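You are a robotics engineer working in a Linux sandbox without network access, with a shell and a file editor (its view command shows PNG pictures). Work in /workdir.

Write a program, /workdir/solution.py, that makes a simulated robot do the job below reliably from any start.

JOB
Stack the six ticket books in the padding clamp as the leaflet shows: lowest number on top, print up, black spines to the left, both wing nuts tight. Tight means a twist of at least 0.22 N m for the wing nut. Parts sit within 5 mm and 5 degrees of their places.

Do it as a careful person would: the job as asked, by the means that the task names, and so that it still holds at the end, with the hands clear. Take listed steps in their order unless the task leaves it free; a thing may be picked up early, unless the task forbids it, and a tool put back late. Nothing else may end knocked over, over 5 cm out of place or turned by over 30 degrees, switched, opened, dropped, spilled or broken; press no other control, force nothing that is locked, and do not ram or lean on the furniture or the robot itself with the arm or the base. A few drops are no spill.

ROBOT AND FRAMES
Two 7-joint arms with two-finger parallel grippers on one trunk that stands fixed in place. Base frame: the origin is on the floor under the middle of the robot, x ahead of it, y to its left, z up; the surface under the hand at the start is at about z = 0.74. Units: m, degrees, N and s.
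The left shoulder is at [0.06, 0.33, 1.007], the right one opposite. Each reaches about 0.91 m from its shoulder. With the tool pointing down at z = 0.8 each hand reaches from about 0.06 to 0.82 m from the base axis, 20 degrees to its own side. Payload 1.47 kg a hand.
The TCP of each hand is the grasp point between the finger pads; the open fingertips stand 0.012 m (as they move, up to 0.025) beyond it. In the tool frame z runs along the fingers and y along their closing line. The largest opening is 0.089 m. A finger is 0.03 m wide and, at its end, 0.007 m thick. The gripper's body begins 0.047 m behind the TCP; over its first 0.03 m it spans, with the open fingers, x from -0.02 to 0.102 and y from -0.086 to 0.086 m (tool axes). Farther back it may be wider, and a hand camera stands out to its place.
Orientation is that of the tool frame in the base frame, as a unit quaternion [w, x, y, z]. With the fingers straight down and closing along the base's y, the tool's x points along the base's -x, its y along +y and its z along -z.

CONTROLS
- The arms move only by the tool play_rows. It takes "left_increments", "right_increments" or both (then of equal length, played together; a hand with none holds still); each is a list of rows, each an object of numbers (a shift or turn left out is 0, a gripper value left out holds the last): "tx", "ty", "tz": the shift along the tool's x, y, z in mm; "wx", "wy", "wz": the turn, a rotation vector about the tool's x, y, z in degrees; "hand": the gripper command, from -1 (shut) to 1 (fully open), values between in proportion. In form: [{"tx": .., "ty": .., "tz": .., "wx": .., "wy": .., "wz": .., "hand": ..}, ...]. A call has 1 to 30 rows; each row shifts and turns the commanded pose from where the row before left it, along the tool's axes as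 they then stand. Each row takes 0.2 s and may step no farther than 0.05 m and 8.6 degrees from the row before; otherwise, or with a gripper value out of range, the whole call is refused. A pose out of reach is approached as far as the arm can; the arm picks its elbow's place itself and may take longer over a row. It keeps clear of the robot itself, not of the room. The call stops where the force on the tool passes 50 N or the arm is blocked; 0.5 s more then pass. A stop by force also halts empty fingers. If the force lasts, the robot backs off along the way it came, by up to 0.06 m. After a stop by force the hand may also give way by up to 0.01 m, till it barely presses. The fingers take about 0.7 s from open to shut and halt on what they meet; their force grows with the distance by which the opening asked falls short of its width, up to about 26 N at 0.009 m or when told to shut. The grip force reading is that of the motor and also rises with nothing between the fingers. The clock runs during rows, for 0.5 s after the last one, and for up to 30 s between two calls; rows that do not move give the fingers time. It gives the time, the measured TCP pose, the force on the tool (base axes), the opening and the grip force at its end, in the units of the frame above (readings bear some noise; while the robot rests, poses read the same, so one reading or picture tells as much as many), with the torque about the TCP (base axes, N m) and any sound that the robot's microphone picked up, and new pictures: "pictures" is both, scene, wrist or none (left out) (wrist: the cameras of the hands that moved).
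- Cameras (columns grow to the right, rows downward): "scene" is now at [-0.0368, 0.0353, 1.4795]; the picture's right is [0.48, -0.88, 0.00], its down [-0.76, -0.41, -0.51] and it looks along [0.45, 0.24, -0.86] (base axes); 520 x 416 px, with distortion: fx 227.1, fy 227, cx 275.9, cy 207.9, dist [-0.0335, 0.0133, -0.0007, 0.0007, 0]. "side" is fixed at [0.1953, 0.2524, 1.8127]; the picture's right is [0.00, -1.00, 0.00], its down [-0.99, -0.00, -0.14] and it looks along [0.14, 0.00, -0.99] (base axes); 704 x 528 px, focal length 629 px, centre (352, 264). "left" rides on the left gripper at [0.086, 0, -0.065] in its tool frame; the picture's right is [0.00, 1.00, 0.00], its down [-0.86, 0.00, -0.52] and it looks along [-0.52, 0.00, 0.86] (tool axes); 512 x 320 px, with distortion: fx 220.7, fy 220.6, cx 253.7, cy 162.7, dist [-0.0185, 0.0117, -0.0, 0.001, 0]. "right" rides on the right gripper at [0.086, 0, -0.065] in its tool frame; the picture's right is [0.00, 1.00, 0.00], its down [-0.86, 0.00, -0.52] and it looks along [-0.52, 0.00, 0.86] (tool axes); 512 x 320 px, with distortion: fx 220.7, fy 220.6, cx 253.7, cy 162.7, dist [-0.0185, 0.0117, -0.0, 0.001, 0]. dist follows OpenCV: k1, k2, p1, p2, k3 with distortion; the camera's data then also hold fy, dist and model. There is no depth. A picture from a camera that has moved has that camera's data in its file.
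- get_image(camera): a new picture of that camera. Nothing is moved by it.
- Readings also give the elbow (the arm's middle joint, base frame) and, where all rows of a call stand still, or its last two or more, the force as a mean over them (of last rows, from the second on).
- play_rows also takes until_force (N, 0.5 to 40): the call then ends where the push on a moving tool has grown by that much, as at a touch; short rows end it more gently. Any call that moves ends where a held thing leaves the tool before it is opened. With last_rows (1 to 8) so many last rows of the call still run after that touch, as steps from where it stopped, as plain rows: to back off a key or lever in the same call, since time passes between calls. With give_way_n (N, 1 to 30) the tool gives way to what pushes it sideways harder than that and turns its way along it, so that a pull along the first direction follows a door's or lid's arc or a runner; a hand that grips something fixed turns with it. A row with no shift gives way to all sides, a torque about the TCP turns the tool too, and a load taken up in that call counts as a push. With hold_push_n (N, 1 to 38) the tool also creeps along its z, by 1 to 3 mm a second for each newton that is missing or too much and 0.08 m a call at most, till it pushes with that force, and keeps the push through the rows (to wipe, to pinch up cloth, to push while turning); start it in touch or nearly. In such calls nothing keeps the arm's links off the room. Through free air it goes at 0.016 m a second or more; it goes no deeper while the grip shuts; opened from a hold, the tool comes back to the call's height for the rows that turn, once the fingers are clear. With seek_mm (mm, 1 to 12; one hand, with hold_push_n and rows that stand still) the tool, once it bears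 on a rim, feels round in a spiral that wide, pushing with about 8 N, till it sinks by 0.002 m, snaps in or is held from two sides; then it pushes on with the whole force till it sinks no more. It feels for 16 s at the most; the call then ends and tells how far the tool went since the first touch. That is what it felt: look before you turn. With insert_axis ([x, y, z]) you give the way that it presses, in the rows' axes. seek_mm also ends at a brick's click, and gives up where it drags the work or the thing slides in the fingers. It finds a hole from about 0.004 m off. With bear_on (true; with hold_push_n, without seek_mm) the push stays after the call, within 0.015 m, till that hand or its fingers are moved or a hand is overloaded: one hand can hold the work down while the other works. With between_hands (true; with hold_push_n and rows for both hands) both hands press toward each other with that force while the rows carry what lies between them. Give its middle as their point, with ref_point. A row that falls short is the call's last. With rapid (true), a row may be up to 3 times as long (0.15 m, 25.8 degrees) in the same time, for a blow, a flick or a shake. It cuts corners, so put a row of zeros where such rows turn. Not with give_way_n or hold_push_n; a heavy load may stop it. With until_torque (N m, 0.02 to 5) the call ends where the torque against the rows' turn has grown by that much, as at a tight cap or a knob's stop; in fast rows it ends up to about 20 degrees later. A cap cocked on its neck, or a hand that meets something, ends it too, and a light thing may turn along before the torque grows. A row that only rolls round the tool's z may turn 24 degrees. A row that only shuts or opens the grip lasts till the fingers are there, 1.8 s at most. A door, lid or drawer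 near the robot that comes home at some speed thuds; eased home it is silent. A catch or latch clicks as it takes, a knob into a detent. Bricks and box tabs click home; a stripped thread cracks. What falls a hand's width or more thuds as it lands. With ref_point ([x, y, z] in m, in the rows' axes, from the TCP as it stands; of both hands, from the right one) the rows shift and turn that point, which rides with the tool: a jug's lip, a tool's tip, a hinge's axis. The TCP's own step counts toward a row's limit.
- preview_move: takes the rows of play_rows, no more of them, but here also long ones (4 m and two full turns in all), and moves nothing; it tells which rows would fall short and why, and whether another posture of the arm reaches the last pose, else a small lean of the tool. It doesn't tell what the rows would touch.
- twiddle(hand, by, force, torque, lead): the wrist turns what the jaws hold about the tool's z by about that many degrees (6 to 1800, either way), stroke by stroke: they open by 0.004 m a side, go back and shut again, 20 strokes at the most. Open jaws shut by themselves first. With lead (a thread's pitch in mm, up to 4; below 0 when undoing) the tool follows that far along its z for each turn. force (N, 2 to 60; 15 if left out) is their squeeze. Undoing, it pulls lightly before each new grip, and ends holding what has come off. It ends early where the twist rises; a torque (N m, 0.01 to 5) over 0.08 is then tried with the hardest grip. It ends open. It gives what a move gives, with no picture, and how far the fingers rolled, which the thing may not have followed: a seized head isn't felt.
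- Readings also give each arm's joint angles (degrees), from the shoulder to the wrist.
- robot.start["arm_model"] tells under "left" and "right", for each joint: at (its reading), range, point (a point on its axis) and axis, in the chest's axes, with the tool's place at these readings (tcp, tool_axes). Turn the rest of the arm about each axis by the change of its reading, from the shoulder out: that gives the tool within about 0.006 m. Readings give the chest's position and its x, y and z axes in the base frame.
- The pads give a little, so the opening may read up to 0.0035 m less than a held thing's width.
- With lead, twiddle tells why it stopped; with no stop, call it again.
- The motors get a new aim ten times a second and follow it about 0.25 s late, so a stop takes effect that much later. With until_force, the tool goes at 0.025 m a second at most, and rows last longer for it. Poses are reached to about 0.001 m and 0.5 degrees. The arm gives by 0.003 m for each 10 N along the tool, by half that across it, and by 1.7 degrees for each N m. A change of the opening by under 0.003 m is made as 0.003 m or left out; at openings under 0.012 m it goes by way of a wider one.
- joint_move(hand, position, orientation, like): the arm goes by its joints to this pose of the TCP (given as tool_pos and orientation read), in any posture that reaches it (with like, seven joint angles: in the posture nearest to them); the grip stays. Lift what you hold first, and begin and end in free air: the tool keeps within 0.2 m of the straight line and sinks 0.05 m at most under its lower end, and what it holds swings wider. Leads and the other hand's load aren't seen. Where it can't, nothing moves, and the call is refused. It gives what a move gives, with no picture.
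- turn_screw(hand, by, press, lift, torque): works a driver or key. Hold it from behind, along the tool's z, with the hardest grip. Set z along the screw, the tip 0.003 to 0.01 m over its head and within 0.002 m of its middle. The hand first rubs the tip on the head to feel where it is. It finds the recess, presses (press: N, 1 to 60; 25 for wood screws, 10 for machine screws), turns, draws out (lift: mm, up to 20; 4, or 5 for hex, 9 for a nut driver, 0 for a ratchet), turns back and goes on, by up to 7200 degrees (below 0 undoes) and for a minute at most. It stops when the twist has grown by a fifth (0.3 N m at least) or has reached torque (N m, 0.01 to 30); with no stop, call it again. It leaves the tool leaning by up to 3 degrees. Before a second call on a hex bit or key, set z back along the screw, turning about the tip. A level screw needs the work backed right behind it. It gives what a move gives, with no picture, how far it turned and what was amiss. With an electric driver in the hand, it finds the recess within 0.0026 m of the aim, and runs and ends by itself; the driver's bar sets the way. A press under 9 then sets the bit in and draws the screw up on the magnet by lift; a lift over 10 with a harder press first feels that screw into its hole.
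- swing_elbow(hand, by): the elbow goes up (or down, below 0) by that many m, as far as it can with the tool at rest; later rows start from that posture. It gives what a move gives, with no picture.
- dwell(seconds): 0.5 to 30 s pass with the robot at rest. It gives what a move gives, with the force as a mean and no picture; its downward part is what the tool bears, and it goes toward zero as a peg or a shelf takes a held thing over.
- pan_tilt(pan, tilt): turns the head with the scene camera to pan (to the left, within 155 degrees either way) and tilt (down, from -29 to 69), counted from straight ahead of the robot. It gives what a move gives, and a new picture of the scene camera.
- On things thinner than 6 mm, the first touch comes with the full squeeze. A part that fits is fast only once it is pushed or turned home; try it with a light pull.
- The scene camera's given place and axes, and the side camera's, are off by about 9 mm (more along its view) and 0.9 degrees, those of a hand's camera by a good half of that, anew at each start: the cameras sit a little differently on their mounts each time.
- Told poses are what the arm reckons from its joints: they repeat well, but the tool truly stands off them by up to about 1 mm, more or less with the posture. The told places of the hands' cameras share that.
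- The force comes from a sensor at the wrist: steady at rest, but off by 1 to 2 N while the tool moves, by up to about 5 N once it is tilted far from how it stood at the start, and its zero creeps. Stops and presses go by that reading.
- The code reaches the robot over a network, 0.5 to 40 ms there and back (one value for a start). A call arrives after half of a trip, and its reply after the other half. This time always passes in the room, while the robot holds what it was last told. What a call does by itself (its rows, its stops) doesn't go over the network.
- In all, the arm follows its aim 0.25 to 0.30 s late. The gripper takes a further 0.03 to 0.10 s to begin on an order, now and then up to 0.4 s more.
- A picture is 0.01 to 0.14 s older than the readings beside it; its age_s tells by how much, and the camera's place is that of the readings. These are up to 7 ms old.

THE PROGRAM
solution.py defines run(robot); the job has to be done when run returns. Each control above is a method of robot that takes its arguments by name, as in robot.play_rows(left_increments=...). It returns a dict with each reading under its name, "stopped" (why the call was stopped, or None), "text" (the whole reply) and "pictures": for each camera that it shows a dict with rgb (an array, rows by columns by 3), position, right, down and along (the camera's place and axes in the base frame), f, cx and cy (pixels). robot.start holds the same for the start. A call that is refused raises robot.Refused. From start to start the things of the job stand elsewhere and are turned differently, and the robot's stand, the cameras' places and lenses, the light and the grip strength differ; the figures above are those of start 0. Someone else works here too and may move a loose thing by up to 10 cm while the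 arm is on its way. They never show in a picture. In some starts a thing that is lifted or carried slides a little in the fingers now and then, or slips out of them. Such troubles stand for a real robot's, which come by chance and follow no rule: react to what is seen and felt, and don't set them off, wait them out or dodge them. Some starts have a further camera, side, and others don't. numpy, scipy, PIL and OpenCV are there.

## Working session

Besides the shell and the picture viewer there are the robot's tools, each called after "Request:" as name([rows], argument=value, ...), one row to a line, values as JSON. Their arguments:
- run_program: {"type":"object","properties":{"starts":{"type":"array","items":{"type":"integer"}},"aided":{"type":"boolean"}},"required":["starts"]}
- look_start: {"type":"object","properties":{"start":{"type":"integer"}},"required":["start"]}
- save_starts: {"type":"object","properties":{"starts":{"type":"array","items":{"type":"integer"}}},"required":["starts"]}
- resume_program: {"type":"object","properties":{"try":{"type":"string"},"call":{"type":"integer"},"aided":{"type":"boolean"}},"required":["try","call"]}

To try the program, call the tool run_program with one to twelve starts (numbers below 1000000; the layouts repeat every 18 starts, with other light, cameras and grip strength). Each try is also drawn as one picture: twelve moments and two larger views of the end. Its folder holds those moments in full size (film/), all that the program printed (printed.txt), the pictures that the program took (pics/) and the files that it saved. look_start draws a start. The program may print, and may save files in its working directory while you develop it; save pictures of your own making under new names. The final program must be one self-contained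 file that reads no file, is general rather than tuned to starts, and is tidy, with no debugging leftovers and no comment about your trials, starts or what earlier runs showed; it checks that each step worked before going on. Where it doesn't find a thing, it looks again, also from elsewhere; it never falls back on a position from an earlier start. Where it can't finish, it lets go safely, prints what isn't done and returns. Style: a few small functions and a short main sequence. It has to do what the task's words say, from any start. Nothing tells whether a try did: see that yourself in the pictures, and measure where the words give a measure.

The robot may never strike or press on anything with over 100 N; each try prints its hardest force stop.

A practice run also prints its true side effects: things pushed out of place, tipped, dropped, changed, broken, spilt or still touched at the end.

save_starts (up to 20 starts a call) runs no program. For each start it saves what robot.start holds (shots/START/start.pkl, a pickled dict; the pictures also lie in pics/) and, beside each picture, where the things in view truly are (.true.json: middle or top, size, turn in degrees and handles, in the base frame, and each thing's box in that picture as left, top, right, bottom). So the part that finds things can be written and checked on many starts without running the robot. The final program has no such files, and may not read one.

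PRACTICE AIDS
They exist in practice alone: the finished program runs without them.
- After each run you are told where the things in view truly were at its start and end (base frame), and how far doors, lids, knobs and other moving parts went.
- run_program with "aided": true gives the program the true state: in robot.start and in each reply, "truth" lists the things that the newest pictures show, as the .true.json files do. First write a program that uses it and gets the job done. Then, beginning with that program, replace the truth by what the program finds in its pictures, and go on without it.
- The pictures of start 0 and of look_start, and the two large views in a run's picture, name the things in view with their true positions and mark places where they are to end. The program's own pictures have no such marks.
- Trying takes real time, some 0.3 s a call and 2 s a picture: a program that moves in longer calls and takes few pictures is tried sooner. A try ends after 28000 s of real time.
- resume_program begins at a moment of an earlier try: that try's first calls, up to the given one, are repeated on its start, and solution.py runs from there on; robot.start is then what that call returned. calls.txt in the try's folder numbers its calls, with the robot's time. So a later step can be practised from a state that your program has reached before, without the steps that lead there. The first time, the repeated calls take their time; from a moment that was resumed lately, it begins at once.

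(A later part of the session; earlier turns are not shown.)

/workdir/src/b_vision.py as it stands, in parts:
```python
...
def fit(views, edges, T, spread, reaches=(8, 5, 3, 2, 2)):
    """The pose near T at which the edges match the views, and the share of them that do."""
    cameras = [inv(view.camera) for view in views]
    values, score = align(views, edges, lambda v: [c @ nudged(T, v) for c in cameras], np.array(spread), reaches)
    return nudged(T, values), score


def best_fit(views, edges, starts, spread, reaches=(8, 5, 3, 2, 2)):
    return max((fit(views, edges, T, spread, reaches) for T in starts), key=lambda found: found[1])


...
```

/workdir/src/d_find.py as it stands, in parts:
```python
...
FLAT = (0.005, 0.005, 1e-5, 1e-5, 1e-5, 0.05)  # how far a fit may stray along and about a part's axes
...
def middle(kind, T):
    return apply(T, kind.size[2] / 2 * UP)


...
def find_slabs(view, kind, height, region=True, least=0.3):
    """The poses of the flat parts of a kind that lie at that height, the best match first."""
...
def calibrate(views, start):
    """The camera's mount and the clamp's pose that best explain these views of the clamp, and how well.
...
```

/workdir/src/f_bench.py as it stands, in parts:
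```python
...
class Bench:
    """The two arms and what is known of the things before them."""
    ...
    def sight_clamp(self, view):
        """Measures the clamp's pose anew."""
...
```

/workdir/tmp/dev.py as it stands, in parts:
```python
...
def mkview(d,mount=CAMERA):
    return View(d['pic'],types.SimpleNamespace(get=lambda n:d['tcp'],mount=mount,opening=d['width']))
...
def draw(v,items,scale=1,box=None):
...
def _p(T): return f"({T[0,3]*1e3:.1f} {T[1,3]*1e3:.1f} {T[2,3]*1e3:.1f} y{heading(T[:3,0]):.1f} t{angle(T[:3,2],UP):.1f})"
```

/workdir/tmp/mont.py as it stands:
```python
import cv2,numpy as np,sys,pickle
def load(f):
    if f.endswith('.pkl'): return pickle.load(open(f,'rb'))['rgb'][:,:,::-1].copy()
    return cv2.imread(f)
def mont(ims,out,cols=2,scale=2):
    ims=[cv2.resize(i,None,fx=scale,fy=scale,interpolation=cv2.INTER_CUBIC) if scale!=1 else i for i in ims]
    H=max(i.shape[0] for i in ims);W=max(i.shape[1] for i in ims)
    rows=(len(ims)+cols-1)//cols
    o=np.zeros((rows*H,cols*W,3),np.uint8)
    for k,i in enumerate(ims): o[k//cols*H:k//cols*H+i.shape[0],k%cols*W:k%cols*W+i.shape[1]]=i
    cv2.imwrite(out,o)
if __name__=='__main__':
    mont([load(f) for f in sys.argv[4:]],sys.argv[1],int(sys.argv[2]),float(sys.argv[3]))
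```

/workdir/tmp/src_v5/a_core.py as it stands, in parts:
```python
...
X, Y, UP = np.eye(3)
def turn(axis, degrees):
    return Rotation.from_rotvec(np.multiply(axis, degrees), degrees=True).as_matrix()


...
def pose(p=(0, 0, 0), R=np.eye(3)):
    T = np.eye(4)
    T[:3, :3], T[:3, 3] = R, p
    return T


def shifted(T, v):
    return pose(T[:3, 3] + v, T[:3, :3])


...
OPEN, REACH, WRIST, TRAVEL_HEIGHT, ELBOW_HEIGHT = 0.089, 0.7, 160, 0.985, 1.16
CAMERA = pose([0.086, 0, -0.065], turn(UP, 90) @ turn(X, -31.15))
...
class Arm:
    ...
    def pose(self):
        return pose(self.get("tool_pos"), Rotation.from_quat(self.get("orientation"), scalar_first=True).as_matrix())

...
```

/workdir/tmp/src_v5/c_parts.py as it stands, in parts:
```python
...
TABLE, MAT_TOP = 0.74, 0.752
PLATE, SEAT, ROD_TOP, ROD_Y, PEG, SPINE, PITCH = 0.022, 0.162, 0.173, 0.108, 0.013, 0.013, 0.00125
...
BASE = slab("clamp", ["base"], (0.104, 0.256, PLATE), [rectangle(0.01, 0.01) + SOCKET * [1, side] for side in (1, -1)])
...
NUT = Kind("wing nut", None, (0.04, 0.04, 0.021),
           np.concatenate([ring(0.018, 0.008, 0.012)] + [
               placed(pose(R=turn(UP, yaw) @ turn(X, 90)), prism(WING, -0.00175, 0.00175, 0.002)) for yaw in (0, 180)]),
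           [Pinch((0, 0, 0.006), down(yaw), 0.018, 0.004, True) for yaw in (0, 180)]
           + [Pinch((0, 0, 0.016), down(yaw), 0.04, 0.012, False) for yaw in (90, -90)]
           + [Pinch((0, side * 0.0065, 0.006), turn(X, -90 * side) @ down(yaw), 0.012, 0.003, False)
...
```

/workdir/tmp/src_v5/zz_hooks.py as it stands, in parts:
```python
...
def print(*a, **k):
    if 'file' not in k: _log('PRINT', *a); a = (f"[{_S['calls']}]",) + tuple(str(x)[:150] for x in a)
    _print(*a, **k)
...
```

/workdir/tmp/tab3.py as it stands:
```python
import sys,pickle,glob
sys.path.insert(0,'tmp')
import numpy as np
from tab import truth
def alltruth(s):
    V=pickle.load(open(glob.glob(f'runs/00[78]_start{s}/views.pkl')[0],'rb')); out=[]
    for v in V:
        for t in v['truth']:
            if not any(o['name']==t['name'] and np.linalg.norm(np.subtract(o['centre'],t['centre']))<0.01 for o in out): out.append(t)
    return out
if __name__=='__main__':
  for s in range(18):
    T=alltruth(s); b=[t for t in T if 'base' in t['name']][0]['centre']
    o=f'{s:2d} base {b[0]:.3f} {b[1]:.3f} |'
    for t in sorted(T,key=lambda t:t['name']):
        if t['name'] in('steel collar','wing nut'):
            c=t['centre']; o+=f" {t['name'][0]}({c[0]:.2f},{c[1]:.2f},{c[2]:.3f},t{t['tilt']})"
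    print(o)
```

Request:
run_program(starts=[83,84,85,86,87,88,89,90,91,92,93,94])

```text
start 83: the program ran to its end; ended at 1550 s after 897 calls; force stops 0; side effects: none; picture: runs/038_start83/film.png
truly, at the start (base frame, m): corner guide middle [0.622, 0.048, 0.819], turned -90.0 degrees; corner guide middle [0.623, -0.022, 0.819], turned -90.0 degrees; orange ticket book middle [0.363, 0.457, 0.76], turned 102.0 degrees; blue ticket book middle [0.472, 0.0, 0.76], turned -90.0 degrees; green ticket book middle [0.551, 0.48, 0.76], turned -90.0 degrees; pink ticket book middle [0.472, 0.48, 0.76], turned -90.0 degrees; yellow ticket book middle [0.394, 0.0, 0.76], turned -90.0 degrees; white ticket book middle [0.637, 0.505, 0.76], turned 103.0 degrees; pressing board middle [0.551, 0.0, 0.758], turned -90.0 degrees; pressing board middle [0.57, 0.24, 0.758], turned -90.0 degrees; top bar middle [0.631, 0.24, 0.758], turned -90.0 degrees; steel collar middle [0.44, 0.642, 0.752], turned -3.0 degrees; steel collar middle [0.377, -0.13, 0.756], turned 166.0 degrees; wing nut middle [0.406, 0.571, 0.763], turned 23.0 degrees; wing nut middle [0.416, -0.168, 0.749], turned 164.0 degrees; padding clamp base middle [0.467, 0.24, 0.839], turned -90.0 degrees
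truly, at the end (base frame, m): corner guide middle [0.487, 0.175, 0.824], turned -90.0 degrees; corner guide middle [0.487, 0.305, 0.823], turned 0.0 degrees; orange ticket book middle [0.464, 0.239, 0.793], turned -89.0 degrees; blue ticket book middle [0.464, 0.24, 0.809], turned -91.0 degrees; green ticket book middle [0.465, 0.239, 0.825], turned -90.0 degrees; pink ticket book middle [0.465, 0.24, 0.84], turned -90.0 degrees; yellow ticket book middle [0.465, 0.24, 0.856], turned -90.0 degrees; white ticket book middle [0.464, 0.24, 0.872], turned -90.0 degrees; pressing board middle [0.464, 0.239, 0.78], turned -91.0 degrees; pressing board middle [0.463, 0.241, 0.886], turned -90.0 degrees; top bar middle [0.466, 0.24, 0.898], turned 90.0 degrees; steel collar middle [0.466, 0.348, 0.908], turned -138.0 degrees; steel collar middle [0.465, 0.131, 0.908], turned 136.0 degrees; wing nut middle [0.466, 0.132, 0.923], turned -73.0 degrees; wing nut middle [0.467, 0.348, 0.923], turned -77.0 degrees; padding clamp base middle [0.466, 0.24, 0.839], turned -90.0 degrees
Trouble with the ticket book: it has slid in the fingers.
Trouble with the wing nut: the fingers missed it.
The books are stacked in the clamp and both wing nuts are tight.

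start 84: the program ran to its end; ended at 1618 s after 941 calls; force stops 0; side effects: none; picture: runs/038_start84/film.png
truly, at the start (base frame, m): corner guide middle [0.523, 0.097, 0.819], turned -90.0 degrees; corner guide middle [0.523, 0.027, 0.819], turned -90.0 degrees; orange ticket book middle [0.294, 0.53, 0.76], turned -90.0 degrees; blue ticket book middle [0.372, 0.05, 0.76], turned -90.0 degrees; green ticket book middle [0.451, 0.53, 0.76], turned -90.0 degrees; pink ticket book middle [0.372, 0.53, 0.76], turned -90.0 degrees; yellow ticket book middle [0.294, 0.05, 0.76], turned -90.0 degrees; white ticket book middle [0.53, 0.53, 0.76], turned -90.0 degrees; pressing board middle [0.526, -0.062, 0.758], turned 153.0 degrees; pressing board middle [0.47, 0.29, 0.758], turned -90.0 degrees; top bar middle [0.531, 0.29, 0.758], turned -90.0 degrees; steel collar middle [0.554, 0.648, 0.756], turned 147.0 degrees; steel collar middle [0.27, 0.183, 0.756], turned -58.0 degrees; wing nut middle [0.352, 0.634, 0.763], turned 68.0 degrees; wing nut middle [0.315, -0.082, 0.763], turned -97.0 degrees; padding clamp base middle [0.367, 0.29, 0.839], turned -90.0 degrees
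truly, at the end (base frame, m): corner guide middle [0.388, 0.226, 0.823], turned -90.0 degrees; corner guide middle [0.388, 0.355, 0.823], turned 0.0 degrees; orange ticket book middle [0.365, 0.29, 0.794], turned -88.0 degrees; blue ticket book middle [0.366, 0.29, 0.81], turned -91.0 degrees; green ticket book middle [0.367, 0.29, 0.826], turned -90.0 degrees; pink ticket book middle [0.366, 0.29, 0.842], turned -90.0 degrees; yellow ticket book middle [0.365, 0.29, 0.858], turned -90.0 degrees; white ticket book middle [0.365, 0.29, 0.874], turned -90.0 degrees; pressing board middle [0.366, 0.291, 0.78], turned 92.0 degrees; pressing board middle [0.366, 0.291, 0.888], turned -89.0 degrees; top bar middle [0.366, 0.291, 0.9], turned -90.0 degrees; steel collar middle [0.366, 0.398, 0.91], turned 18.0 degrees; steel collar middle [0.366, 0.183, 0.91], turned -57.0 degrees; wing nut middle [0.367, 0.182, 0.925], turned -122.0 degrees; wing nut middle [0.367, 0.398, 0.925], turned -146.0 degrees; padding clamp base middle [0.367, 0.29, 0.839], turned -90.0 degrees
Trouble with the ticket book: the left arm was stopped: stopped in row 5 (left hand): the held thing left the tool; the commanded pose is now the measured one.
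Trouble with the ticket book: it is not where it was.
Trouble with the ticket book: it is not to be seen.
The books are stacked in the clamp and both wing nuts are tight.

start 85: the program ran to its end; ended at 1148 s after 648 calls; force stops 0; side effects: none; picture: runs/038_start85/film.png
truly, at the start (base frame, m): corner guide middle [0.573, 0.097, 0.819], turned -90.0 degrees; corner guide middle [0.573, 0.027, 0.819], turned -90.0 degrees; orange ticket book middle [0.344, 0.53, 0.76], turned -90.0 degrees; blue ticket book middle [0.474, 0.075, 0.76], turned -9.0 degrees; green ticket book middle [0.501, 0.53, 0.76], turned -90.0 degrees; pink ticket book middle [0.422, 0.53, 0.76], turned -90.0 degrees; yellow ticket book middle [0.344, 0.05, 0.76], turned -90.0 degrees; white ticket book middle [0.58, 0.53, 0.76], turned -90.0 degrees; pressing board middle [0.579, -0.088, 0.758], turned 165.0 degrees; pressing board middle [0.52, 0.29, 0.758], turned -90.0 degrees; top bar middle [0.581, 0.29, 0.758], turned -90.0 degrees; steel collar middle [0.615, 0.635, 0.756], turned -136.0 degrees; steel collar middle [0.329, -0.072, 0.756], turned 83.0 degrees; wing nut middle [0.414, 0.658, 0.763], turned -154.0 degrees; wing nut middle [0.423, -0.079, 0.763], turned 77.0 degrees; padding clamp base middle [0.417, 0.29, 0.839], turned -90.0 degrees
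truly, at the end (base frame, m): corner guide middle [0.437, 0.225, 0.823], turned -90.0 degrees; corner guide middle [0.437, 0.355, 0.823], turned 0.0 degrees; orange ticket book middle [0.414, 0.289, 0.794], turned -88.0 degrees; blue ticket book middle [0.414, 0.29, 0.81], turned -91.0 degrees; green ticket book middle [0.417, 0.291, 0.826], turned -90.0 degrees; pink ticket book middle [0.415, 0.289, 0.842], turned -90.0 degrees; yellow ticket book middle [0.414, 0.29, 0.858], turned -90.0 degrees; white ticket book middle [0.415, 0.289, 0.874], turned -90.0 degrees; pressing board middle [0.415, 0.29, 0.78], turned -88.0 degrees; pressing board middle [0.415, 0.29, 0.888], turned -90.0 degrees; top bar middle [0.416, 0.291, 0.9], turned 90.0 degrees; steel collar middle [0.416, 0.397, 0.91], turned 103.0 degrees; steel collar middle [0.416, 0.182, 0.91], turned -176.0 degrees; wing nut middle [0.416, 0.182, 0.925], turned 76.0 degrees; wing nut middle [0.416, 0.398, 0.925], turned -25.0 degrees; padding clamp base middle [0.416, 0.29, 0.839], turned -90.0 degrees
The books are stacked in the clamp and both wing nuts are tight.

start 86: the program ran to its end; ended at 1284 s after 705 calls; force stops 0; side effects: none; picture: runs/038_start86/film.png
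truly, at the start (base frame, m): corner guide middle [0.623, -0.002, 0.819], turned -90.0 degrees; corner guide middle [0.623, -0.072, 0.819], turned -90.0 degrees; orange ticket book middle [0.359, 0.318, 0.76], turned -91.0 degrees; blue ticket book middle [0.472, -0.05, 0.76], turned -90.0 degrees; green ticket book middle [0.551, 0.43, 0.76], turned -90.0 degrees; pink ticket book middle [0.472, 0.43, 0.76], turned -90.0 degrees; yellow ticket book middle [0.394, -0.05, 0.76], turned -90.0 degrees; white ticket book middle [0.63, 0.43, 0.76], turned -90.0 degrees; pressing board middle [0.55, -0.039, 0.758], turned 95.0 degrees; pressing board middle [0.577, 0.234, 0.758], turned -91.0 degrees; top bar middle [0.631, 0.19, 0.758], turned -90.0 degrees; steel collar middle [0.611, 0.567, 0.756], turned 172.0 degrees; steel collar middle [0.362, 0.087, 0.756], turned -69.0 degrees; wing nut middle [0.398, 0.452, 0.763], turned 35.0 degrees; wing nut middle [0.551, -0.172, 0.763], turned -43.0 degrees; padding clamp base middle [0.467, 0.19, 0.839], turned -90.0 degrees
truly, at the end (base frame, m): corner guide middle [0.488, 0.126, 0.823], turned -90.0 degrees; corner guide middle [0.487, 0.255, 0.823], turned 0.0 degrees; orange ticket book middle [0.464, 0.191, 0.793], turned -92.0 degrees; blue ticket book middle [0.464, 0.19, 0.809], turned -91.0 degrees; green ticket book middle [0.466, 0.191, 0.825], turned -90.0 degrees; pink ticket book middle [0.466, 0.191, 0.84], turned -90.0 degrees; yellow ticket book middle [0.465, 0.191, 0.856], turned -90.0 degrees; white ticket book middle [0.465, 0.19, 0.872], turned -90.0 degrees; pressing board middle [0.466, 0.19, 0.78], turned 89.0 degrees; pressing board middle [0.465, 0.19, 0.886], turned -90.0 degrees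; top bar middle [0.466, 0.191, 0.898], turned 90.0 degrees; steel collar middle [0.466, 0.298, 0.908], turned -136.0 degrees; steel collar middle [0.466, 0.082, 0.908], turned 105.0 degrees; wing nut middle [0.467, 0.082, 0.923], turned -122.0 degrees; wing nut middle [0.467, 0.298, 0.923], turned 60.0 degrees
The books are stacked in the clamp and both wing nuts are tight.

start 87: the program ran to its end; ended at 1035 s after 570 calls; force stops 0; side effects: none; picture: runs/038_start87/film.png
truly, at the start (base frame, m): corner guide middle [0.573, -0.002, 0.819], turned -90.0 degrees; corner guide middle [0.573, -0.072, 0.819], turned -90.0 degrees; orange ticket book middle [0.344, 0.43, 0.76], turned -90.0 degrees; blue ticket book middle [0.422, -0.05, 0.76], turned -90.0 degrees; green ticket book middle [0.501, 0.43, 0.76], turned -90.0 degrees; pink ticket book middle [0.422, 0.43, 0.76], turned -90.0 degrees; yellow ticket book middle [0.344, -0.05, 0.76], turned -90.0 degrees; white ticket book middle [0.58, 0.43, 0.76], turned -90.0 degrees; pressing board middle [0.501, -0.05, 0.758], turned -90.0 degrees; pressing board middle [0.52, 0.19, 0.758], turned -90.0 degrees; top bar middle [0.581, 0.19, 0.758], turned -90.0 degrees; steel collar middle [0.578, 0.545, 0.756], turned 100.0 degrees; steel collar middle [0.496, -0.191, 0.756], turned 44.0 degrees; wing nut middle [0.471, 0.589, 0.751], turned -10.0 degrees; wing nut middle [0.362, -0.156, 0.763], turned -153.0 degrees; padding clamp base middle [0.417, 0.19, 0.839], turned -90.0 degrees
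truly, at the end (base frame, m): corner guide middle [0.438, 0.125, 0.823], turned -90.0 degrees; corner guide middle [0.438, 0.255, 0.823], turned -3.0 degrees; orange ticket book middle [0.415, 0.191, 0.794], turned -92.0 degrees; blue ticket book middle [0.415, 0.189, 0.81], turned -91.0 degrees; green ticket book middle [0.417, 0.19, 0.826], turned -90.0 degrees; pink ticket book middle [0.416, 0.19, 0.842], turned -90.0 degrees; yellow ticket book middle [0.417, 0.191, 0.858], turned -90.0 degrees; white ticket book middle [0.416, 0.19, 0.874], turned -90.0 degrees; pressing board middle [0.415, 0.191, 0.78], turned -91.0 degrees; pressing board middle [0.416, 0.19, 0.888], turned 90.0 degrees; top bar middle [0.417, 0.19, 0.9], turned 90.0 degrees; steel collar middle [0.417, 0.297, 0.91], turned -4.0 degrees; steel collar middle [0.417, 0.082, 0.91], turned 3.0 degrees; wing nut middle [0.417, 0.082, 0.93], turned 56.0 degrees; wing nut middle [0.417, 0.298, 0.93], turned 0.0 degrees
Trouble with the collar: the fingers missed it.
Stopped: a wing nut is not on its rod. Not done: tightening the nuts.

start 88: the program ran to its end; ended at 875 s after 505 calls; force stops 0; side effects: none; picture: runs/038_start88/film.png
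truly, at the start (base frame, m): corner guide middle [0.522, 0.048, 0.819], turned -90.0 degrees; corner guide middle [0.523, -0.022, 0.819], turned -90.0 degrees; orange ticket book middle [0.294, 0.48, 0.76], turned -90.0 degrees; blue ticket book middle [0.372, 0.0, 0.76], turned -90.0 degrees; green ticket book middle [0.451, 0.48, 0.76], turned -90.0 degrees; pink ticket book middle [0.372, 0.48, 0.76], turned -90.0 degrees; yellow ticket book middle [0.294, 0.0, 0.76], turned -90.0 degrees; white ticket book middle [0.537, 0.533, 0.76], turned -85.0 degrees; pressing board middle [0.451, 0.0, 0.758], turned -90.0 degrees; pressing board middle [0.47, 0.24, 0.758], turned -90.0 degrees; top bar middle [0.531, 0.24, 0.758], turned -90.0 degrees; steel collar middle [0.432, 0.598, 0.756], turned -90.0 degrees; steel collar middle [0.286, -0.121, 0.756], turned -23.0 degrees; wing nut middle [0.389, 0.588, 0.763], turned -62.0 degrees; wing nut middle [0.447, -0.104, 0.763], turned -41.0 degrees; padding clamp base middle [0.367, 0.24, 0.839], turned -90.0 degrees
truly, at the end (base frame, m): corner guide middle [0.387, 0.175, 0.823], turned -90.0 degrees; corner guide middle [0.387, 0.305, 0.823], turned -1.0 degrees; orange ticket book middle [0.365, 0.241, 0.794], turned -89.0 degrees; blue ticket book middle [0.365, 0.24, 0.81], turned -92.0 degrees; green ticket book middle [0.366, 0.24, 0.826], turned -90.0 degrees; pink ticket book middle [0.366, 0.239, 0.842], turned -90.0 degrees; yellow ticket book middle [0.365, 0.24, 0.858], turned -90.0 degrees; white ticket book middle [0.366, 0.24, 0.874], turned -90.0 degrees; pressing board middle [0.366, 0.241, 0.78], turned 90.0 degrees; pressing board middle [0.367, 0.24, 0.888], turned 90.0 degrees; top bar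 middle [0.367, 0.24, 0.9], turned -90.0 degrees; steel collar middle [0.367, 0.348, 0.91], turned -74.0 degrees; steel collar middle [0.367, 0.132, 0.91], turned 90.0 degrees; wing nut middle [0.366, 0.132, 0.93], turned 118.0 degrees; wing nut middle [0.367, 0.348, 0.93], turned -62.0 degrees; padding clamp base middle [0.367, 0.24, 0.839], turned -90.0 degrees
Stopped: a wing nut is not on its rod. Not done: tightening the nuts.

start 89: the program ran to its end; ended at 1569 s after 862 calls; force stops 0; side effects: none; picture: runs/038_start89/film.png
truly, at the start (base frame, m): corner guide middle [0.573, -0.102, 0.819], turned -90.0 degrees; corner guide middle [0.573, -0.172, 0.819], turned -90.0 degrees; orange ticket book middle [0.303, 0.262, 0.759], turned -95.0 degrees; blue ticket book middle [0.423, -0.132, 0.76], turned 82.0 degrees; green ticket book middle [0.501, 0.33, 0.76], turned -90.0 degrees; pink ticket book middle [0.393, 0.312, 0.76], turned -101.0 degrees; yellow ticket book middle [0.344, -0.15, 0.76], turned -90.0 degrees; white ticket book middle [0.58, 0.33, 0.76], turned -90.0 degrees; pressing board middle [0.501, -0.15, 0.758], turned -90.0 degrees; pressing board middle [0.52, 0.09, 0.758], turned -90.0 degrees; top bar middle [0.581, 0.09, 0.758], turned -90.0 degrees; steel collar middle [0.497, 0.475, 0.756], turned -173.0 degrees; steel collar middle [0.451, -0.294, 0.756], turned -87.0 degrees; wing nut middle [0.368, 0.502, 0.749], turned -11.0 degrees; wing nut middle [0.385, -0.321, 0.748], turned 6.0 degrees; padding clamp base middle [0.417, 0.09, 0.839], turned -90.0 degrees
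truly, at the end (base frame, m): corner guide middle [0.437, 0.155, 0.823], turned -1.0 degrees; corner guide middle [0.437, 0.025, 0.823], turned -91.0 degrees; orange ticket book middle [0.415, 0.091, 0.793], turned -90.0 degrees; blue ticket book middle [0.414, 0.09, 0.809], turned -88.0 degrees; green ticket book middle [0.416, 0.091, 0.825], turned -90.0 degrees; pink ticket book middle [0.415, 0.09, 0.84], turned -90.0 degrees; yellow ticket book middle [0.414, 0.09, 0.856], turned -90.0 degrees; white ticket book middle [0.415, 0.089, 0.872], turned -90.0 degrees; pressing board middle [0.415, 0.091, 0.78], turned -90.0 degrees; pressing board middle [0.414, 0.089, 0.886], turned -90.0 degrees; top bar middle [0.416, 0.09, 0.898], turned 90.0 degrees; steel collar middle [0.416, -0.019, 0.908], turned 52.0 degrees; steel collar middle [0.417, 0.197, 0.908], turned -45.0 degrees; wing nut middle [0.417, -0.018, 0.923], turned 119.0 degrees; wing nut middle [0.417, 0.198, 0.923], turned 175.0 degrees
Trouble with the collar: it doesn't sit in its place.
The books are stacked in the clamp and both wing nuts are tight.

start 90: the program ran to its end; ended at 1768 s after 994 calls; force stops 0; side effects: none; picture: runs/038_start90/film.png
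truly, at the start (base frame, m): corner guide middle [0.522, 0.048, 0.819], turned -90.0 degrees; corner guide middle [0.523, -0.022, 0.819], turned -90.0 degrees; orange ticket book middle [0.279, 0.569, 0.76], turned -89.0 degrees; blue ticket book middle [0.372, 0.0, 0.76], turned -90.0 degrees; green ticket book middle [0.451, 0.48, 0.76], turned -90.0 degrees; pink ticket book middle [0.372, 0.48, 0.76], turned -90.0 degrees; yellow ticket book middle [0.292, -0.021, 0.76], turned 98.0 degrees; white ticket book middle [0.53, 0.48, 0.76], turned -90.0 degrees; pressing board middle [0.451, 0.0, 0.758], turned -90.0 degrees; pressing board middle [0.47, 0.24, 0.758], turned -90.0 degrees; top bar middle [0.531, 0.24, 0.758], turned -90.0 degrees; steel collar middle [0.512, 0.603, 0.756], turned 109.0 degrees; steel collar middle [0.25, 0.092, 0.751], turned -55.0 degrees; wing nut middle [0.414, 0.615, 0.763], turned -146.0 degrees; wing nut middle [0.473, -0.13, 0.763], turned -13.0 degrees; padding clamp base middle [0.367, 0.24, 0.839], turned -90.0 degrees
truly, at the end (base frame, m): corner guide middle [0.386, 0.175, 0.823], turned -90.0 degrees; corner guide middle [0.386, 0.305, 0.823], turned 0.0 degrees; orange ticket book middle [0.364, 0.24, 0.793], turned -89.0 degrees; blue ticket book middle [0.363, 0.239, 0.809], turned -91.0 degrees; green ticket book middle [0.364, 0.239, 0.825], turned -90.0 degrees; pink ticket book middle [0.364, 0.239, 0.84], turned -90.0 degrees; yellow ticket book middle [0.364, 0.239, 0.856], turned -90.0 degrees; white ticket book middle [0.362, 0.239, 0.872], turned -90.0 degrees; pressing board middle [0.364, 0.241, 0.78], turned 90.0 degrees; pressing board middle [0.364, 0.24, 0.886], turned 90.0 degrees; top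 bar middle [0.365, 0.239, 0.898], turned -90.0 degrees; steel collar middle [0.365, 0.131, 0.908], turned 106.0 degrees; steel collar middle [0.365, 0.348, 0.908], turned -113.0 degrees; wing nut middle [0.366, 0.348, 0.923], turned 138.0 degrees; wing nut middle [0.365, 0.132, 0.923], turned 60.0 degrees; padding clamp base middle [0.366, 0.24, 0.839], turned -90.0 degrees
Trouble with the ticket book: it is not where it was.
Trouble with the collar: something is in the fingers' way.
Trouble with the collar: the hand can't get at it.
Trouble with the collar: it is not where it was.
Trouble with the collar: it is not where it was.
The books are stacked in the clamp and both wing nuts are tight.

start 91: the program ran to its end; ended at 1370 s after 770 calls; force stops 0; side effects: none; picture: runs/038_start91/film.png
truly, at the start (base frame, m): corner guide middle [0.573, -0.052, 0.819], turned -90.0 degrees; corner guide middle [0.573, -0.122, 0.819], turned -90.0 degrees; orange ticket book middle [0.344, 0.38, 0.76], turned -90.0 degrees; blue ticket book middle [0.423, -0.087, 0.76], turned -86.0 degrees; green ticket book middle [0.501, 0.38, 0.76], turned -90.0 degrees; pink ticket book middle [0.422, 0.38, 0.76], turned -90.0 degrees; yellow ticket book middle [0.344, -0.1, 0.76], turned -90.0 degrees; white ticket book middle [0.58, 0.38, 0.76], turned -90.0 degrees; pressing board middle [0.501, -0.1, 0.758], turned -90.0 degrees; pressing board middle [0.52, 0.14, 0.758], turned -90.0 degrees; top bar middle [0.581, 0.14, 0.758], turned -90.0 degrees; steel collar middle [0.507, 0.479, 0.756], turned -148.0 degrees; steel collar middle [0.556, -0.182, 0.756], turned -179.0 degrees; wing nut middle [0.372, 0.5, 0.763], turned 35.0 degrees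; wing nut middle [0.455, -0.225, 0.763], turned -164.0 degrees; padding clamp base middle [0.417, 0.14, 0.839], turned -90.0 degrees
truly, at the end (base frame, m): corner guide middle [0.437, 0.205, 0.823], turned 0.0 degrees; corner guide middle [0.438, 0.075, 0.823], turned -88.0 degrees; orange ticket book middle [0.414, 0.14, 0.793], turned -92.0 degrees; blue ticket book middle [0.414, 0.14, 0.809], turned -91.0 degrees; green ticket book middle [0.415, 0.139, 0.825], turned -90.0 degrees; pink ticket book middle [0.416, 0.141, 0.84], turned -90.0 degrees; yellow ticket book middle [0.414, 0.139, 0.856], turned -90.0 degrees; white ticket book middle [0.415, 0.14, 0.872], turned -89.0 degrees; pressing board middle [0.415, 0.139, 0.78], turned -90.0 degrees; pressing board middle [0.414, 0.14, 0.886], turned -90.0 degrees; top bar middle [0.416, 0.14, 0.898], turned 90.0 degrees; steel collar middle [0.417, 0.032, 0.908], turned 75.0 degrees; steel collar middle [0.415, 0.248, 0.908], turned -159.0 degrees; wing nut middle [0.416, 0.248, 0.923], turned -70.0 degrees; wing nut middle [0.417, 0.032, 0.923], turned -119.0 degrees
The books are stacked in the clamp and both wing nuts are tight.

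start 92: the program ran to its end; ended at 1489 s after 845 calls; force stops 0; side effects: none; picture: runs/038_start92/film.png
truly, at the start (base frame, m): corner guide middle [0.523, -0.052, 0.819], turned -90.0 degrees; corner guide middle [0.523, -0.122, 0.819], turned -90.0 degrees; orange ticket book middle [0.267, 0.474, 0.76], turned 82.0 degrees; blue ticket book middle [0.372, -0.1, 0.76], turned -90.0 degrees; green ticket book middle [0.451, 0.38, 0.76], turned -90.0 degrees; pink ticket book middle [0.372, 0.38, 0.76], turned -90.0 degrees; yellow ticket book middle [0.294, -0.1, 0.76], turned -90.0 degrees; white ticket book middle [0.544, 0.443, 0.76], turned 95.0 degrees; pressing board middle [0.451, -0.1, 0.758], turned -90.0 degrees; pressing board middle [0.47, 0.14, 0.758], turned -90.0 degrees; top bar middle [0.531, 0.14, 0.758], turned -90.0 degrees; steel collar middle [0.267, 0.235, 0.756], turned 24.0 degrees; steel collar middle [0.575, -0.18, 0.751], turned -57.0 degrees; wing nut middle [0.352, 0.498, 0.763], turned 0.0 degrees; wing nut middle [0.323, -0.241, 0.763], turned 44.0 degrees; padding clamp base middle [0.367, 0.14, 0.839], turned -90.0 degrees
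truly, at the end (base frame, m): corner guide middle [0.389, 0.074, 0.824], turned -90.0 degrees; corner guide middle [0.388, 0.205, 0.823], turned 0.0 degrees; orange ticket book middle [0.367, 0.139, 0.793], turned -91.0 degrees; blue ticket book middle [0.366, 0.139, 0.809], turned -91.0 degrees; green ticket book middle [0.367, 0.14, 0.825], turned -90.0 degrees; pink ticket book middle [0.363, 0.14, 0.84], turned -90.0 degrees; yellow ticket book middle [0.363, 0.14, 0.856], turned -89.0 degrees; white ticket book middle [0.363, 0.139, 0.872], turned -89.0 degrees; pressing board middle [0.366, 0.14, 0.78], turned -91.0 degrees; pressing board middle [0.367, 0.138, 0.886], turned -90.0 degrees; top bar middle [0.368, 0.139, 0.898], turned -90.0 degrees; steel collar middle [0.368, 0.032, 0.908], turned 16.0 degrees; steel collar middle [0.368, 0.247, 0.908], turned -17.0 degrees; wing nut middle [0.367, 0.032, 0.923], turned -129.0 degrees; wing nut middle [0.367, 0.248, 0.923], turned 7.0 degrees
Trouble with the pressing board: something is in the fingers' way.
The books are stacked in the clamp and both wing nuts are tight.

start 93: the program ran to its end; ended at 1669 s after 908 calls; force stops 0; side effects: none; picture: runs/038_start93/film.png
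truly, at the start (base frame, m): corner guide middle [0.573, -0.002, 0.819], turned -90.0 degrees; corner guide middle [0.573, -0.072, 0.819], turned -90.0 degrees; orange ticket book middle [0.344, 0.43, 0.76], turned -90.0 degrees; blue ticket book middle [0.422, -0.05, 0.76], turned -90.0 degrees; green ticket book middle [0.501, 0.43, 0.76], turned -90.0 degrees; pink ticket book middle [0.422, 0.43, 0.76], turned -90.0 degrees; yellow ticket book middle [0.344, -0.05, 0.76], turned -90.0 degrees; white ticket book middle [0.58, 0.43, 0.76], turned -90.0 degrees; pressing board middle [0.501, -0.05, 0.758], turned -90.0 degrees; pressing board middle [0.52, 0.19, 0.758], turned -90.0 degrees; top bar middle [0.581, 0.19, 0.758], turned -90.0 degrees; steel collar middle [0.306, 0.585, 0.752], turned -139.0 degrees; steel collar middle [0.507, -0.206, 0.751], turned 38.0 degrees; wing nut middle [0.462, 0.6, 0.749], turned 178.0 degrees; wing nut middle [0.464, -0.156, 0.763], turned -85.0 degrees; padding clamp base middle [0.417, 0.19, 0.839], turned -90.0 degrees
truly, at the end (base frame, m): corner guide middle [0.437, 0.125, 0.823], turned -90.0 degrees; corner guide middle [0.438, 0.255, 0.823], turned 0.0 degrees; orange ticket book middle [0.415, 0.19, 0.793], turned -92.0 degrees; blue ticket book middle [0.414, 0.19, 0.809], turned -91.0 degrees; green ticket book middle [0.416, 0.19, 0.825], turned -90.0 degrees; pink ticket book middle [0.415, 0.19, 0.84], turned -90.0 degrees; yellow ticket book middle [0.415, 0.191, 0.856], turned -90.0 degrees; white ticket book middle [0.415, 0.19, 0.872], turned -90.0 degrees; pressing board middle [0.416, 0.19, 0.78], turned -91.0 degrees; pressing board middle [0.415, 0.19, 0.886], turned -90.0 degrees; top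 bar middle [0.416, 0.19, 0.898], turned 90.0 degrees; steel collar middle [0.416, 0.082, 0.908], turned 66.0 degrees; steel collar middle [0.416, 0.298, 0.908], turned -15.0 degrees; wing nut middle [0.417, 0.082, 0.923], turned -86.0 degrees; wing nut middle [0.417, 0.298, 0.923], turned 47.0 degrees
Trouble with the wing nut: the left arm was stopped: stopped in row 2 (left hand): the held thing left the tool; the commanded pose is now the measured one.
Trouble with the wing nut: the fingers missed it.
Trouble with the wing nut: the fingers missed it.
The books are stacked in the clamp and both wing nuts are tight.

start 94: the program ran to its end; ended at 1558 s after 846 calls; force stops 0; side effects: none; picture: runs/038_start94/film.png
truly, at the start (base frame, m): corner guide middle [0.623, -0.102, 0.819], turned -90.0 degrees; corner guide middle [0.623, -0.172, 0.819], turned -90.0 degrees; orange ticket book middle [0.394, 0.33, 0.76], turned -90.0 degrees; blue ticket book middle [0.472, -0.15, 0.76], turned -90.0 degrees; green ticket book middle [0.551, 0.33, 0.76], turned -90.0 degrees; pink ticket book middle [0.472, 0.33, 0.76], turned -90.0 degrees; yellow ticket book middle [0.394, -0.15, 0.76], turned -90.0 degrees; white ticket book middle [0.671, 0.419, 0.759], turned 2.0 degrees; pressing board middle [0.551, -0.15, 0.758], turned -90.0 degrees; pressing board middle [0.57, 0.09, 0.758], turned -90.0 degrees; top bar middle [0.631, 0.09, 0.758], turned -90.0 degrees; steel collar middle [0.536, 0.486, 0.751], turned 69.0 degrees; steel collar middle [0.588, -0.306, 0.751], turned -107.0 degrees; wing nut middle [0.466, 0.498, 0.749], turned 160.0 degrees; wing nut middle [0.452, -0.268, 0.763], turned 0.0 degrees; padding clamp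 base middle [0.467, 0.09, 0.839], turned -90.0 degrees
truly, at the end (base frame, m): corner guide middle [0.488, 0.155, 0.823], turned 0.0 degrees; corner guide middle [0.488, 0.025, 0.824], turned -90.0 degrees; orange ticket book middle [0.466, 0.09, 0.794], turned -91.0 degrees; blue ticket book middle [0.465, 0.089, 0.81], turned -88.0 degrees; green ticket book middle [0.466, 0.089, 0.825], turned -90.0 degrees; pink ticket book middle [0.466, 0.088, 0.841], turned -90.0 degrees; yellow ticket book middle [0.466, 0.089, 0.857], turned -90.0 degrees; white ticket book middle [0.465, 0.09, 0.873], turned -90.0 degrees; pressing board middle [0.466, 0.091, 0.78], turned -89.0 degrees; pressing board middle [0.466, 0.09, 0.887], turned 90.0 degrees; top bar middle [0.466, 0.09, 0.899], turned 90.0 degrees; steel collar middle [0.466, 0.198, 0.908], turned -35.0 degrees; steel collar middle [0.466, -0.017, 0.91], turned 31.0 degrees; wing nut middle [0.467, 0.198, 0.922], turned 3.0 degrees; wing nut middle [0.467, -0.018, 0.925], turned -50.0 degrees; letter tray middle [0.08, 0.842, 0.892], turned 0.0 degrees
Trouble with the wing nut: the fingers missed it.
The books are stacked in the clamp and both wing nuts are tight.
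```

```bash
cd /workdir && ls runs/038_start88 && ls runs/038_start88/pics | tail -22 && ls runs/038_start87/pics | tail -22 && cat runs/038_start88/pics/$(ls runs/038_start88/pics | grep json | tail -1) && tail -30 runs/038_start88/calls.txt | cut -c1-160
```

```text
calls.txt
film
film.png
pics
printed.txt
solution.py
523_left.json
523_left.png
529_left.json
529_left.png
531_left.json
531_left.png
533_left.json
533_left.png
536_left.json
536_left.png
540_left.json
540_left.png
542_left.json
542_left.png
545_left.json
545_left.png
548_left.json
548_left.png
550_left.json
550_left.png
553_left.json
553_left.png
589_left.json
589_left.png
594_left.json
594_left.png
597_left.json
597_left.png
599_left.json
599_left.png
602_left.json
602_left.png
605_left.json
605_left.png
607_left.json
607_left.png
611_left.json
611_left.png
614_left.json
614_left.png
616_left.json
616_left.png
619_left.json
619_left.png
{"position": [0.386, 0.4246, 1.0879], "right": [0.9842, -0.1767, -0.0031], "down": [-0.1499, -0.8442, 0.5147], "along": [-0.0936, -0.506, -0.8574], "f": 220.7, "cx": 253.7, "cy": 162.7, "fy": 220.6, "dist": [-0.0185, 0.0117, -0.0, 0.001, 0], "model": "radial", "age_s": 0.046}476 838.7 s play_rows
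477 840.3 s play_rows
478 840.3 s get_image
479 842.5 s play_rows
480 842.5 s get_image
481 844.5 s play_rows
482 844.5 s get_image
483 847.2 s play_rows
484 848.8 s play_rows
485 848.8 s get_image
486 851.5 s play_rows
487 852.7 s play_rows
488 852.7 s get_image
489 854.8 s play_rows
490 854.8 s get_image
491 857.4 s play_rows
492 859.0 s play_rows
493 859.0 s get_image
494 861.9 s play_rows
495 863.0 s play_rows
496 863.0 s get_image
497 864.9 s play_rows
498 864.9 s get_image
499 867.5 s play_rows
500 869.1 s play_rows
501 869.1 s get_image
502 870.1 s play_rows
503 871.2 s play_rows
504 873.8 s play_rows
505 875.0 s play_rows
```

View /workdir/runs/038_start88/film.png

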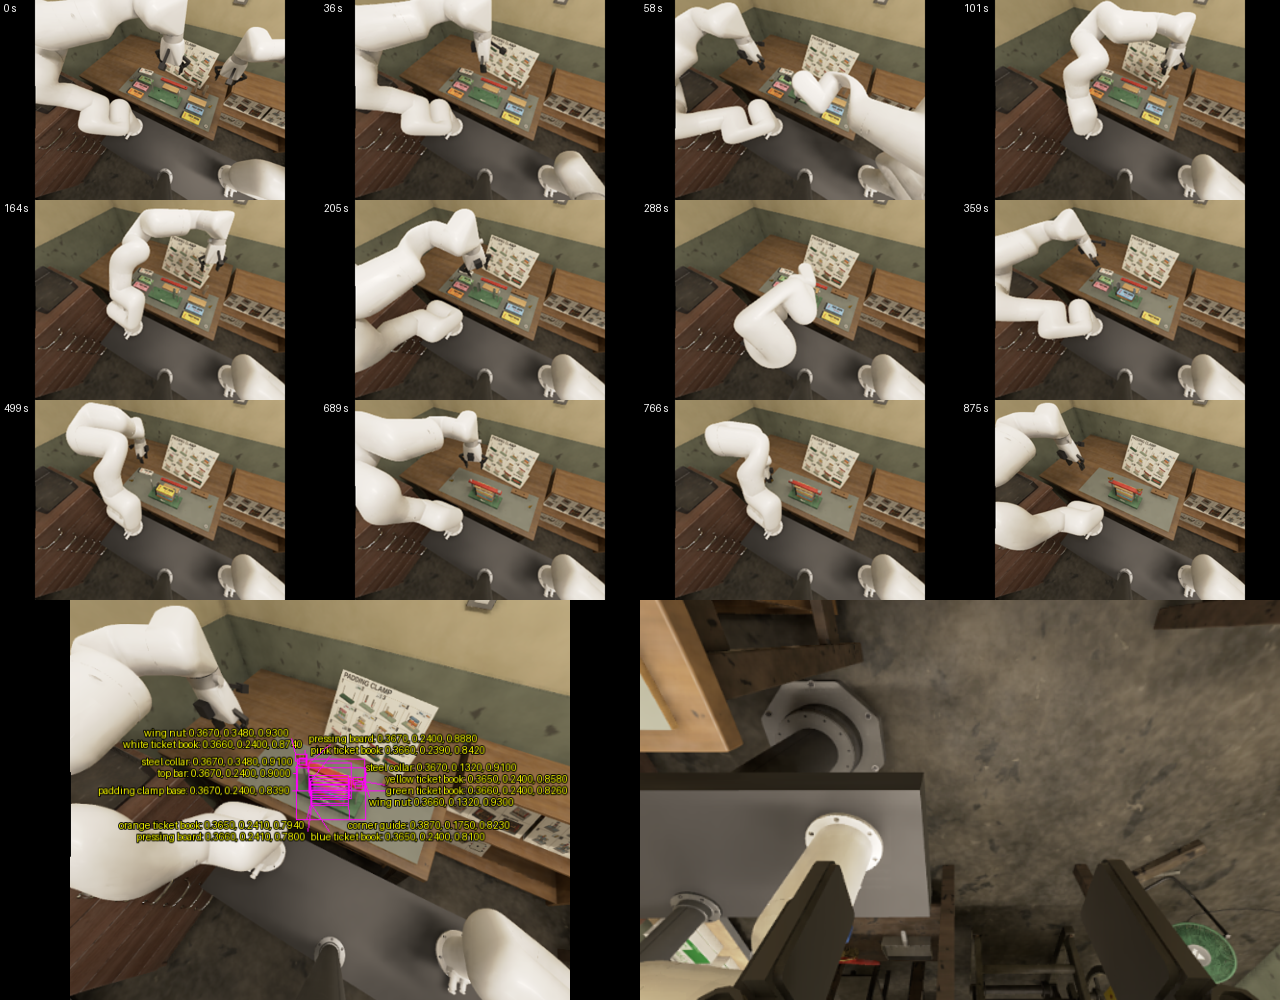

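```bash
cd /workdir && cat > tmp/fin.py <<'EOF'
from dev import *
from dev import _p
import json,os
class Fin:
    """pictures of a run of the final build"""
    def __init__(s,name):
        s.dir=sorted(glob.glob(f'/workdir/runs/{name}'))[-1]
        s.F=[f[:-5] for f in sorted(glob.glob(s.dir+'/pics/*.json'),key=lambda f:int(os.path.basename(f).split('_')[0])) if f.endswith(('left.json','right.json')) and not os.path.basename(f).startswith('000')]
        s.mount=dict(left=CAMERA,right=CAMERA)
    def side(s,i): return s.F[i].split('_')[-1]
    def __getitem__(s,i):
        p=json.load(open(s.F[i]+'.json')); p['rgb']=cv2.imread(s.F[i]+'.png')[:,:,::-1].copy()
        R=np.c_[p['right'],p['down'],p['along']]@CAMERA[:3,:3].T; tcp=np.array(p['position'])-R@CAMERA[:3,3]
        return mkview(dict(pic=p,tcp=tcp,width=OPEN),s.mount[s.side(i)])
    def calib(s):
        s.clamp=find_slabs(s[0],BASE,MAT_TOP)[0]
        for k in (1,5):
            views=[s[i] for i in range(k,k+4)]
            m,c,sc=max((calibrate(views,shifted(s.clamp,sh)) for sh in 0.008*np.array([0*X,X,-X,Y,-Y])),key=lambda f:f[2])
            s.mount[s.side(k)]=m; s.clamp=c; print(' calib',s.side(k),(m-CAMERA)[:3,3]*1e3,_p(c),round(sc,2))
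        return s
EOF
cat > tmp/t76.py <<'EOF'
from fin import *
from fin import _p
ims=[]
for name in ('038_start87','038_start88'):
    r=Fin(name).calib(); B=Bench.__new__(Bench); B.clamp=r.clamp; seat=pose([0,ROD_Y,SEAT]); n=len(r.F)
    for k in (n-9,n-6,n-3):
        ok=B.sight_clamp(r[k]); views=[r[k+1],r[k+2]]
        starts=[B.clamp@seat@pose(rise*UP,turn(UP,yaw)) for rise in (0,0.005) for yaw in range(0,180,20)]
        nut,score=best_fit(views,NUT.edges,starts,(0.0015,0.0015,0.003,0.01,0.01,0.2),(5,3,2,2))
        print(name,ok,_p(B.clamp),_p(nut),round(score,2),[round(fit([v],NUT.edges,nut,[1e-5]*6,(2,))[1],2) for v in views],[ (_p(f[0]),round(f[1],2)) for f in (fit([v],NUT.edges,nut,FLAT) for v in views)])
        ims+=[draw(v,[(NUT.edges,nut)],3,(middle(NUT,nut),80)) for v in views]
cv2.imwrite('tmp/a.png',np.vstack([np.hstack(ims[:6]),np.hstack(ims[6:])]))
EOF
python tmp/t76.py; grep -h "fit tighten" runs/037_*/log.txt | awk '{print $NF}' | sort | uniq -c | head -20
```

```text
 calib left [-1.37  2.33  2.57] (417.0 189.9 752.0 y-0.0 t0.0) 0.75
 calib right [ 2.28 -3.75 -8.65] (416.9 190.1 752.0 y0.1 t0.0) 0.86
038_start87 True (419.0 190.4 752.0 y-1.4 t0.0) (421.9 298.7 918.8 y-1.7 t0.3) 0.41 [np.float64(0.33), np.float64(0.48)] [('(422.4 298.6 918.8 y-2.1 t0.3)', np.float64(0.34)), ('(421.6 298.8 918.8 y-0.8 t0.3)', np.float64(0.51))]
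038_start87 True (418.9 190.3 752.0 y-1.2 t0.0) (420.3 298.1 914.8 y2.7 t0.0) 0.42 [np.float64(0.45), np.float64(0.38)] [('(420.9 298.2 914.8 y4.0 t0.0)', np.float64(0.46)), ('(419.4 299.6 914.8 y4.5 t0.0)', np.float64(0.47))]
038_start87 True (418.4 189.7 752.0 y-1.0 t0.0) (419.9 297.1 915.4 y-1.3 t0.1) 0.42 [np.float64(0.49), np.float64(0.35)] [('(419.7 297.0 915.4 y-1.0 t0.1)', np.float64(0.52)), ('(418.0 296.1 915.4 y-2.3 t0.1)', np.float64(0.38))]
 calib left [-0.31  2.62 -1.12] (367.7 240.2 752.0 y0.0 t0.0) 0.75
 calib right [-5.67 -4.31  4.44] (367.4 238.9 752.0 y0.1 t0.0) 0.8
038_start88 True (366.7 240.9 752.0 y-0.1 t0.0) (367.3 348.3 920.0 y118.7 t0.0) 0.74 [np.float64(0.72), np.float64(0.75)] [('(367.5 348.2 920.0 y118.8 t0.0)', np.float64(0.73)), ('(367.2 348.3 920.0 y118.7 t0.0)', np.float64(0.76))]
038_start88 True (366.7 241.0 752.0 y-0.1 t0.0) (366.9 348.5 919.7 y118.4 t0.2) 0.69 [np.float64(0.65), np.float64(0.72)] [('(367.0 348.4 919.7 y118.4 t0.2)', np.float64(0.65)), ('(366.7 348.4 919.7 y118.3 t0.2)', np.float64(0.73))]
038_start88 True (366.9 240.7 752.0 y-0.0 t0.0) (366.9 348.5 919.8 y118.3 t0.1) 0.66 [np.float64(0.64), np.float64(0.69)] [('(367.1 348.6 919.8 y118.7 t0.1)', np.float64(0.65)), ('(366.7 348.4 919.8 y118.3 t0.1)', np.float64(0.71))]
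      1 0.45
      1 0.48
      1 0.51
      2 0.52
      1 0.53
      4 0.55
      2 0.57
      1 0.58
      5 0.59
      1 0.60
      2 0.61
      4 0.62
      6 0.63
     10 0.64
     18 0.65
     10 0.66
      9 0.67
      7 0.68
     14 0.69
      8 0.70
```

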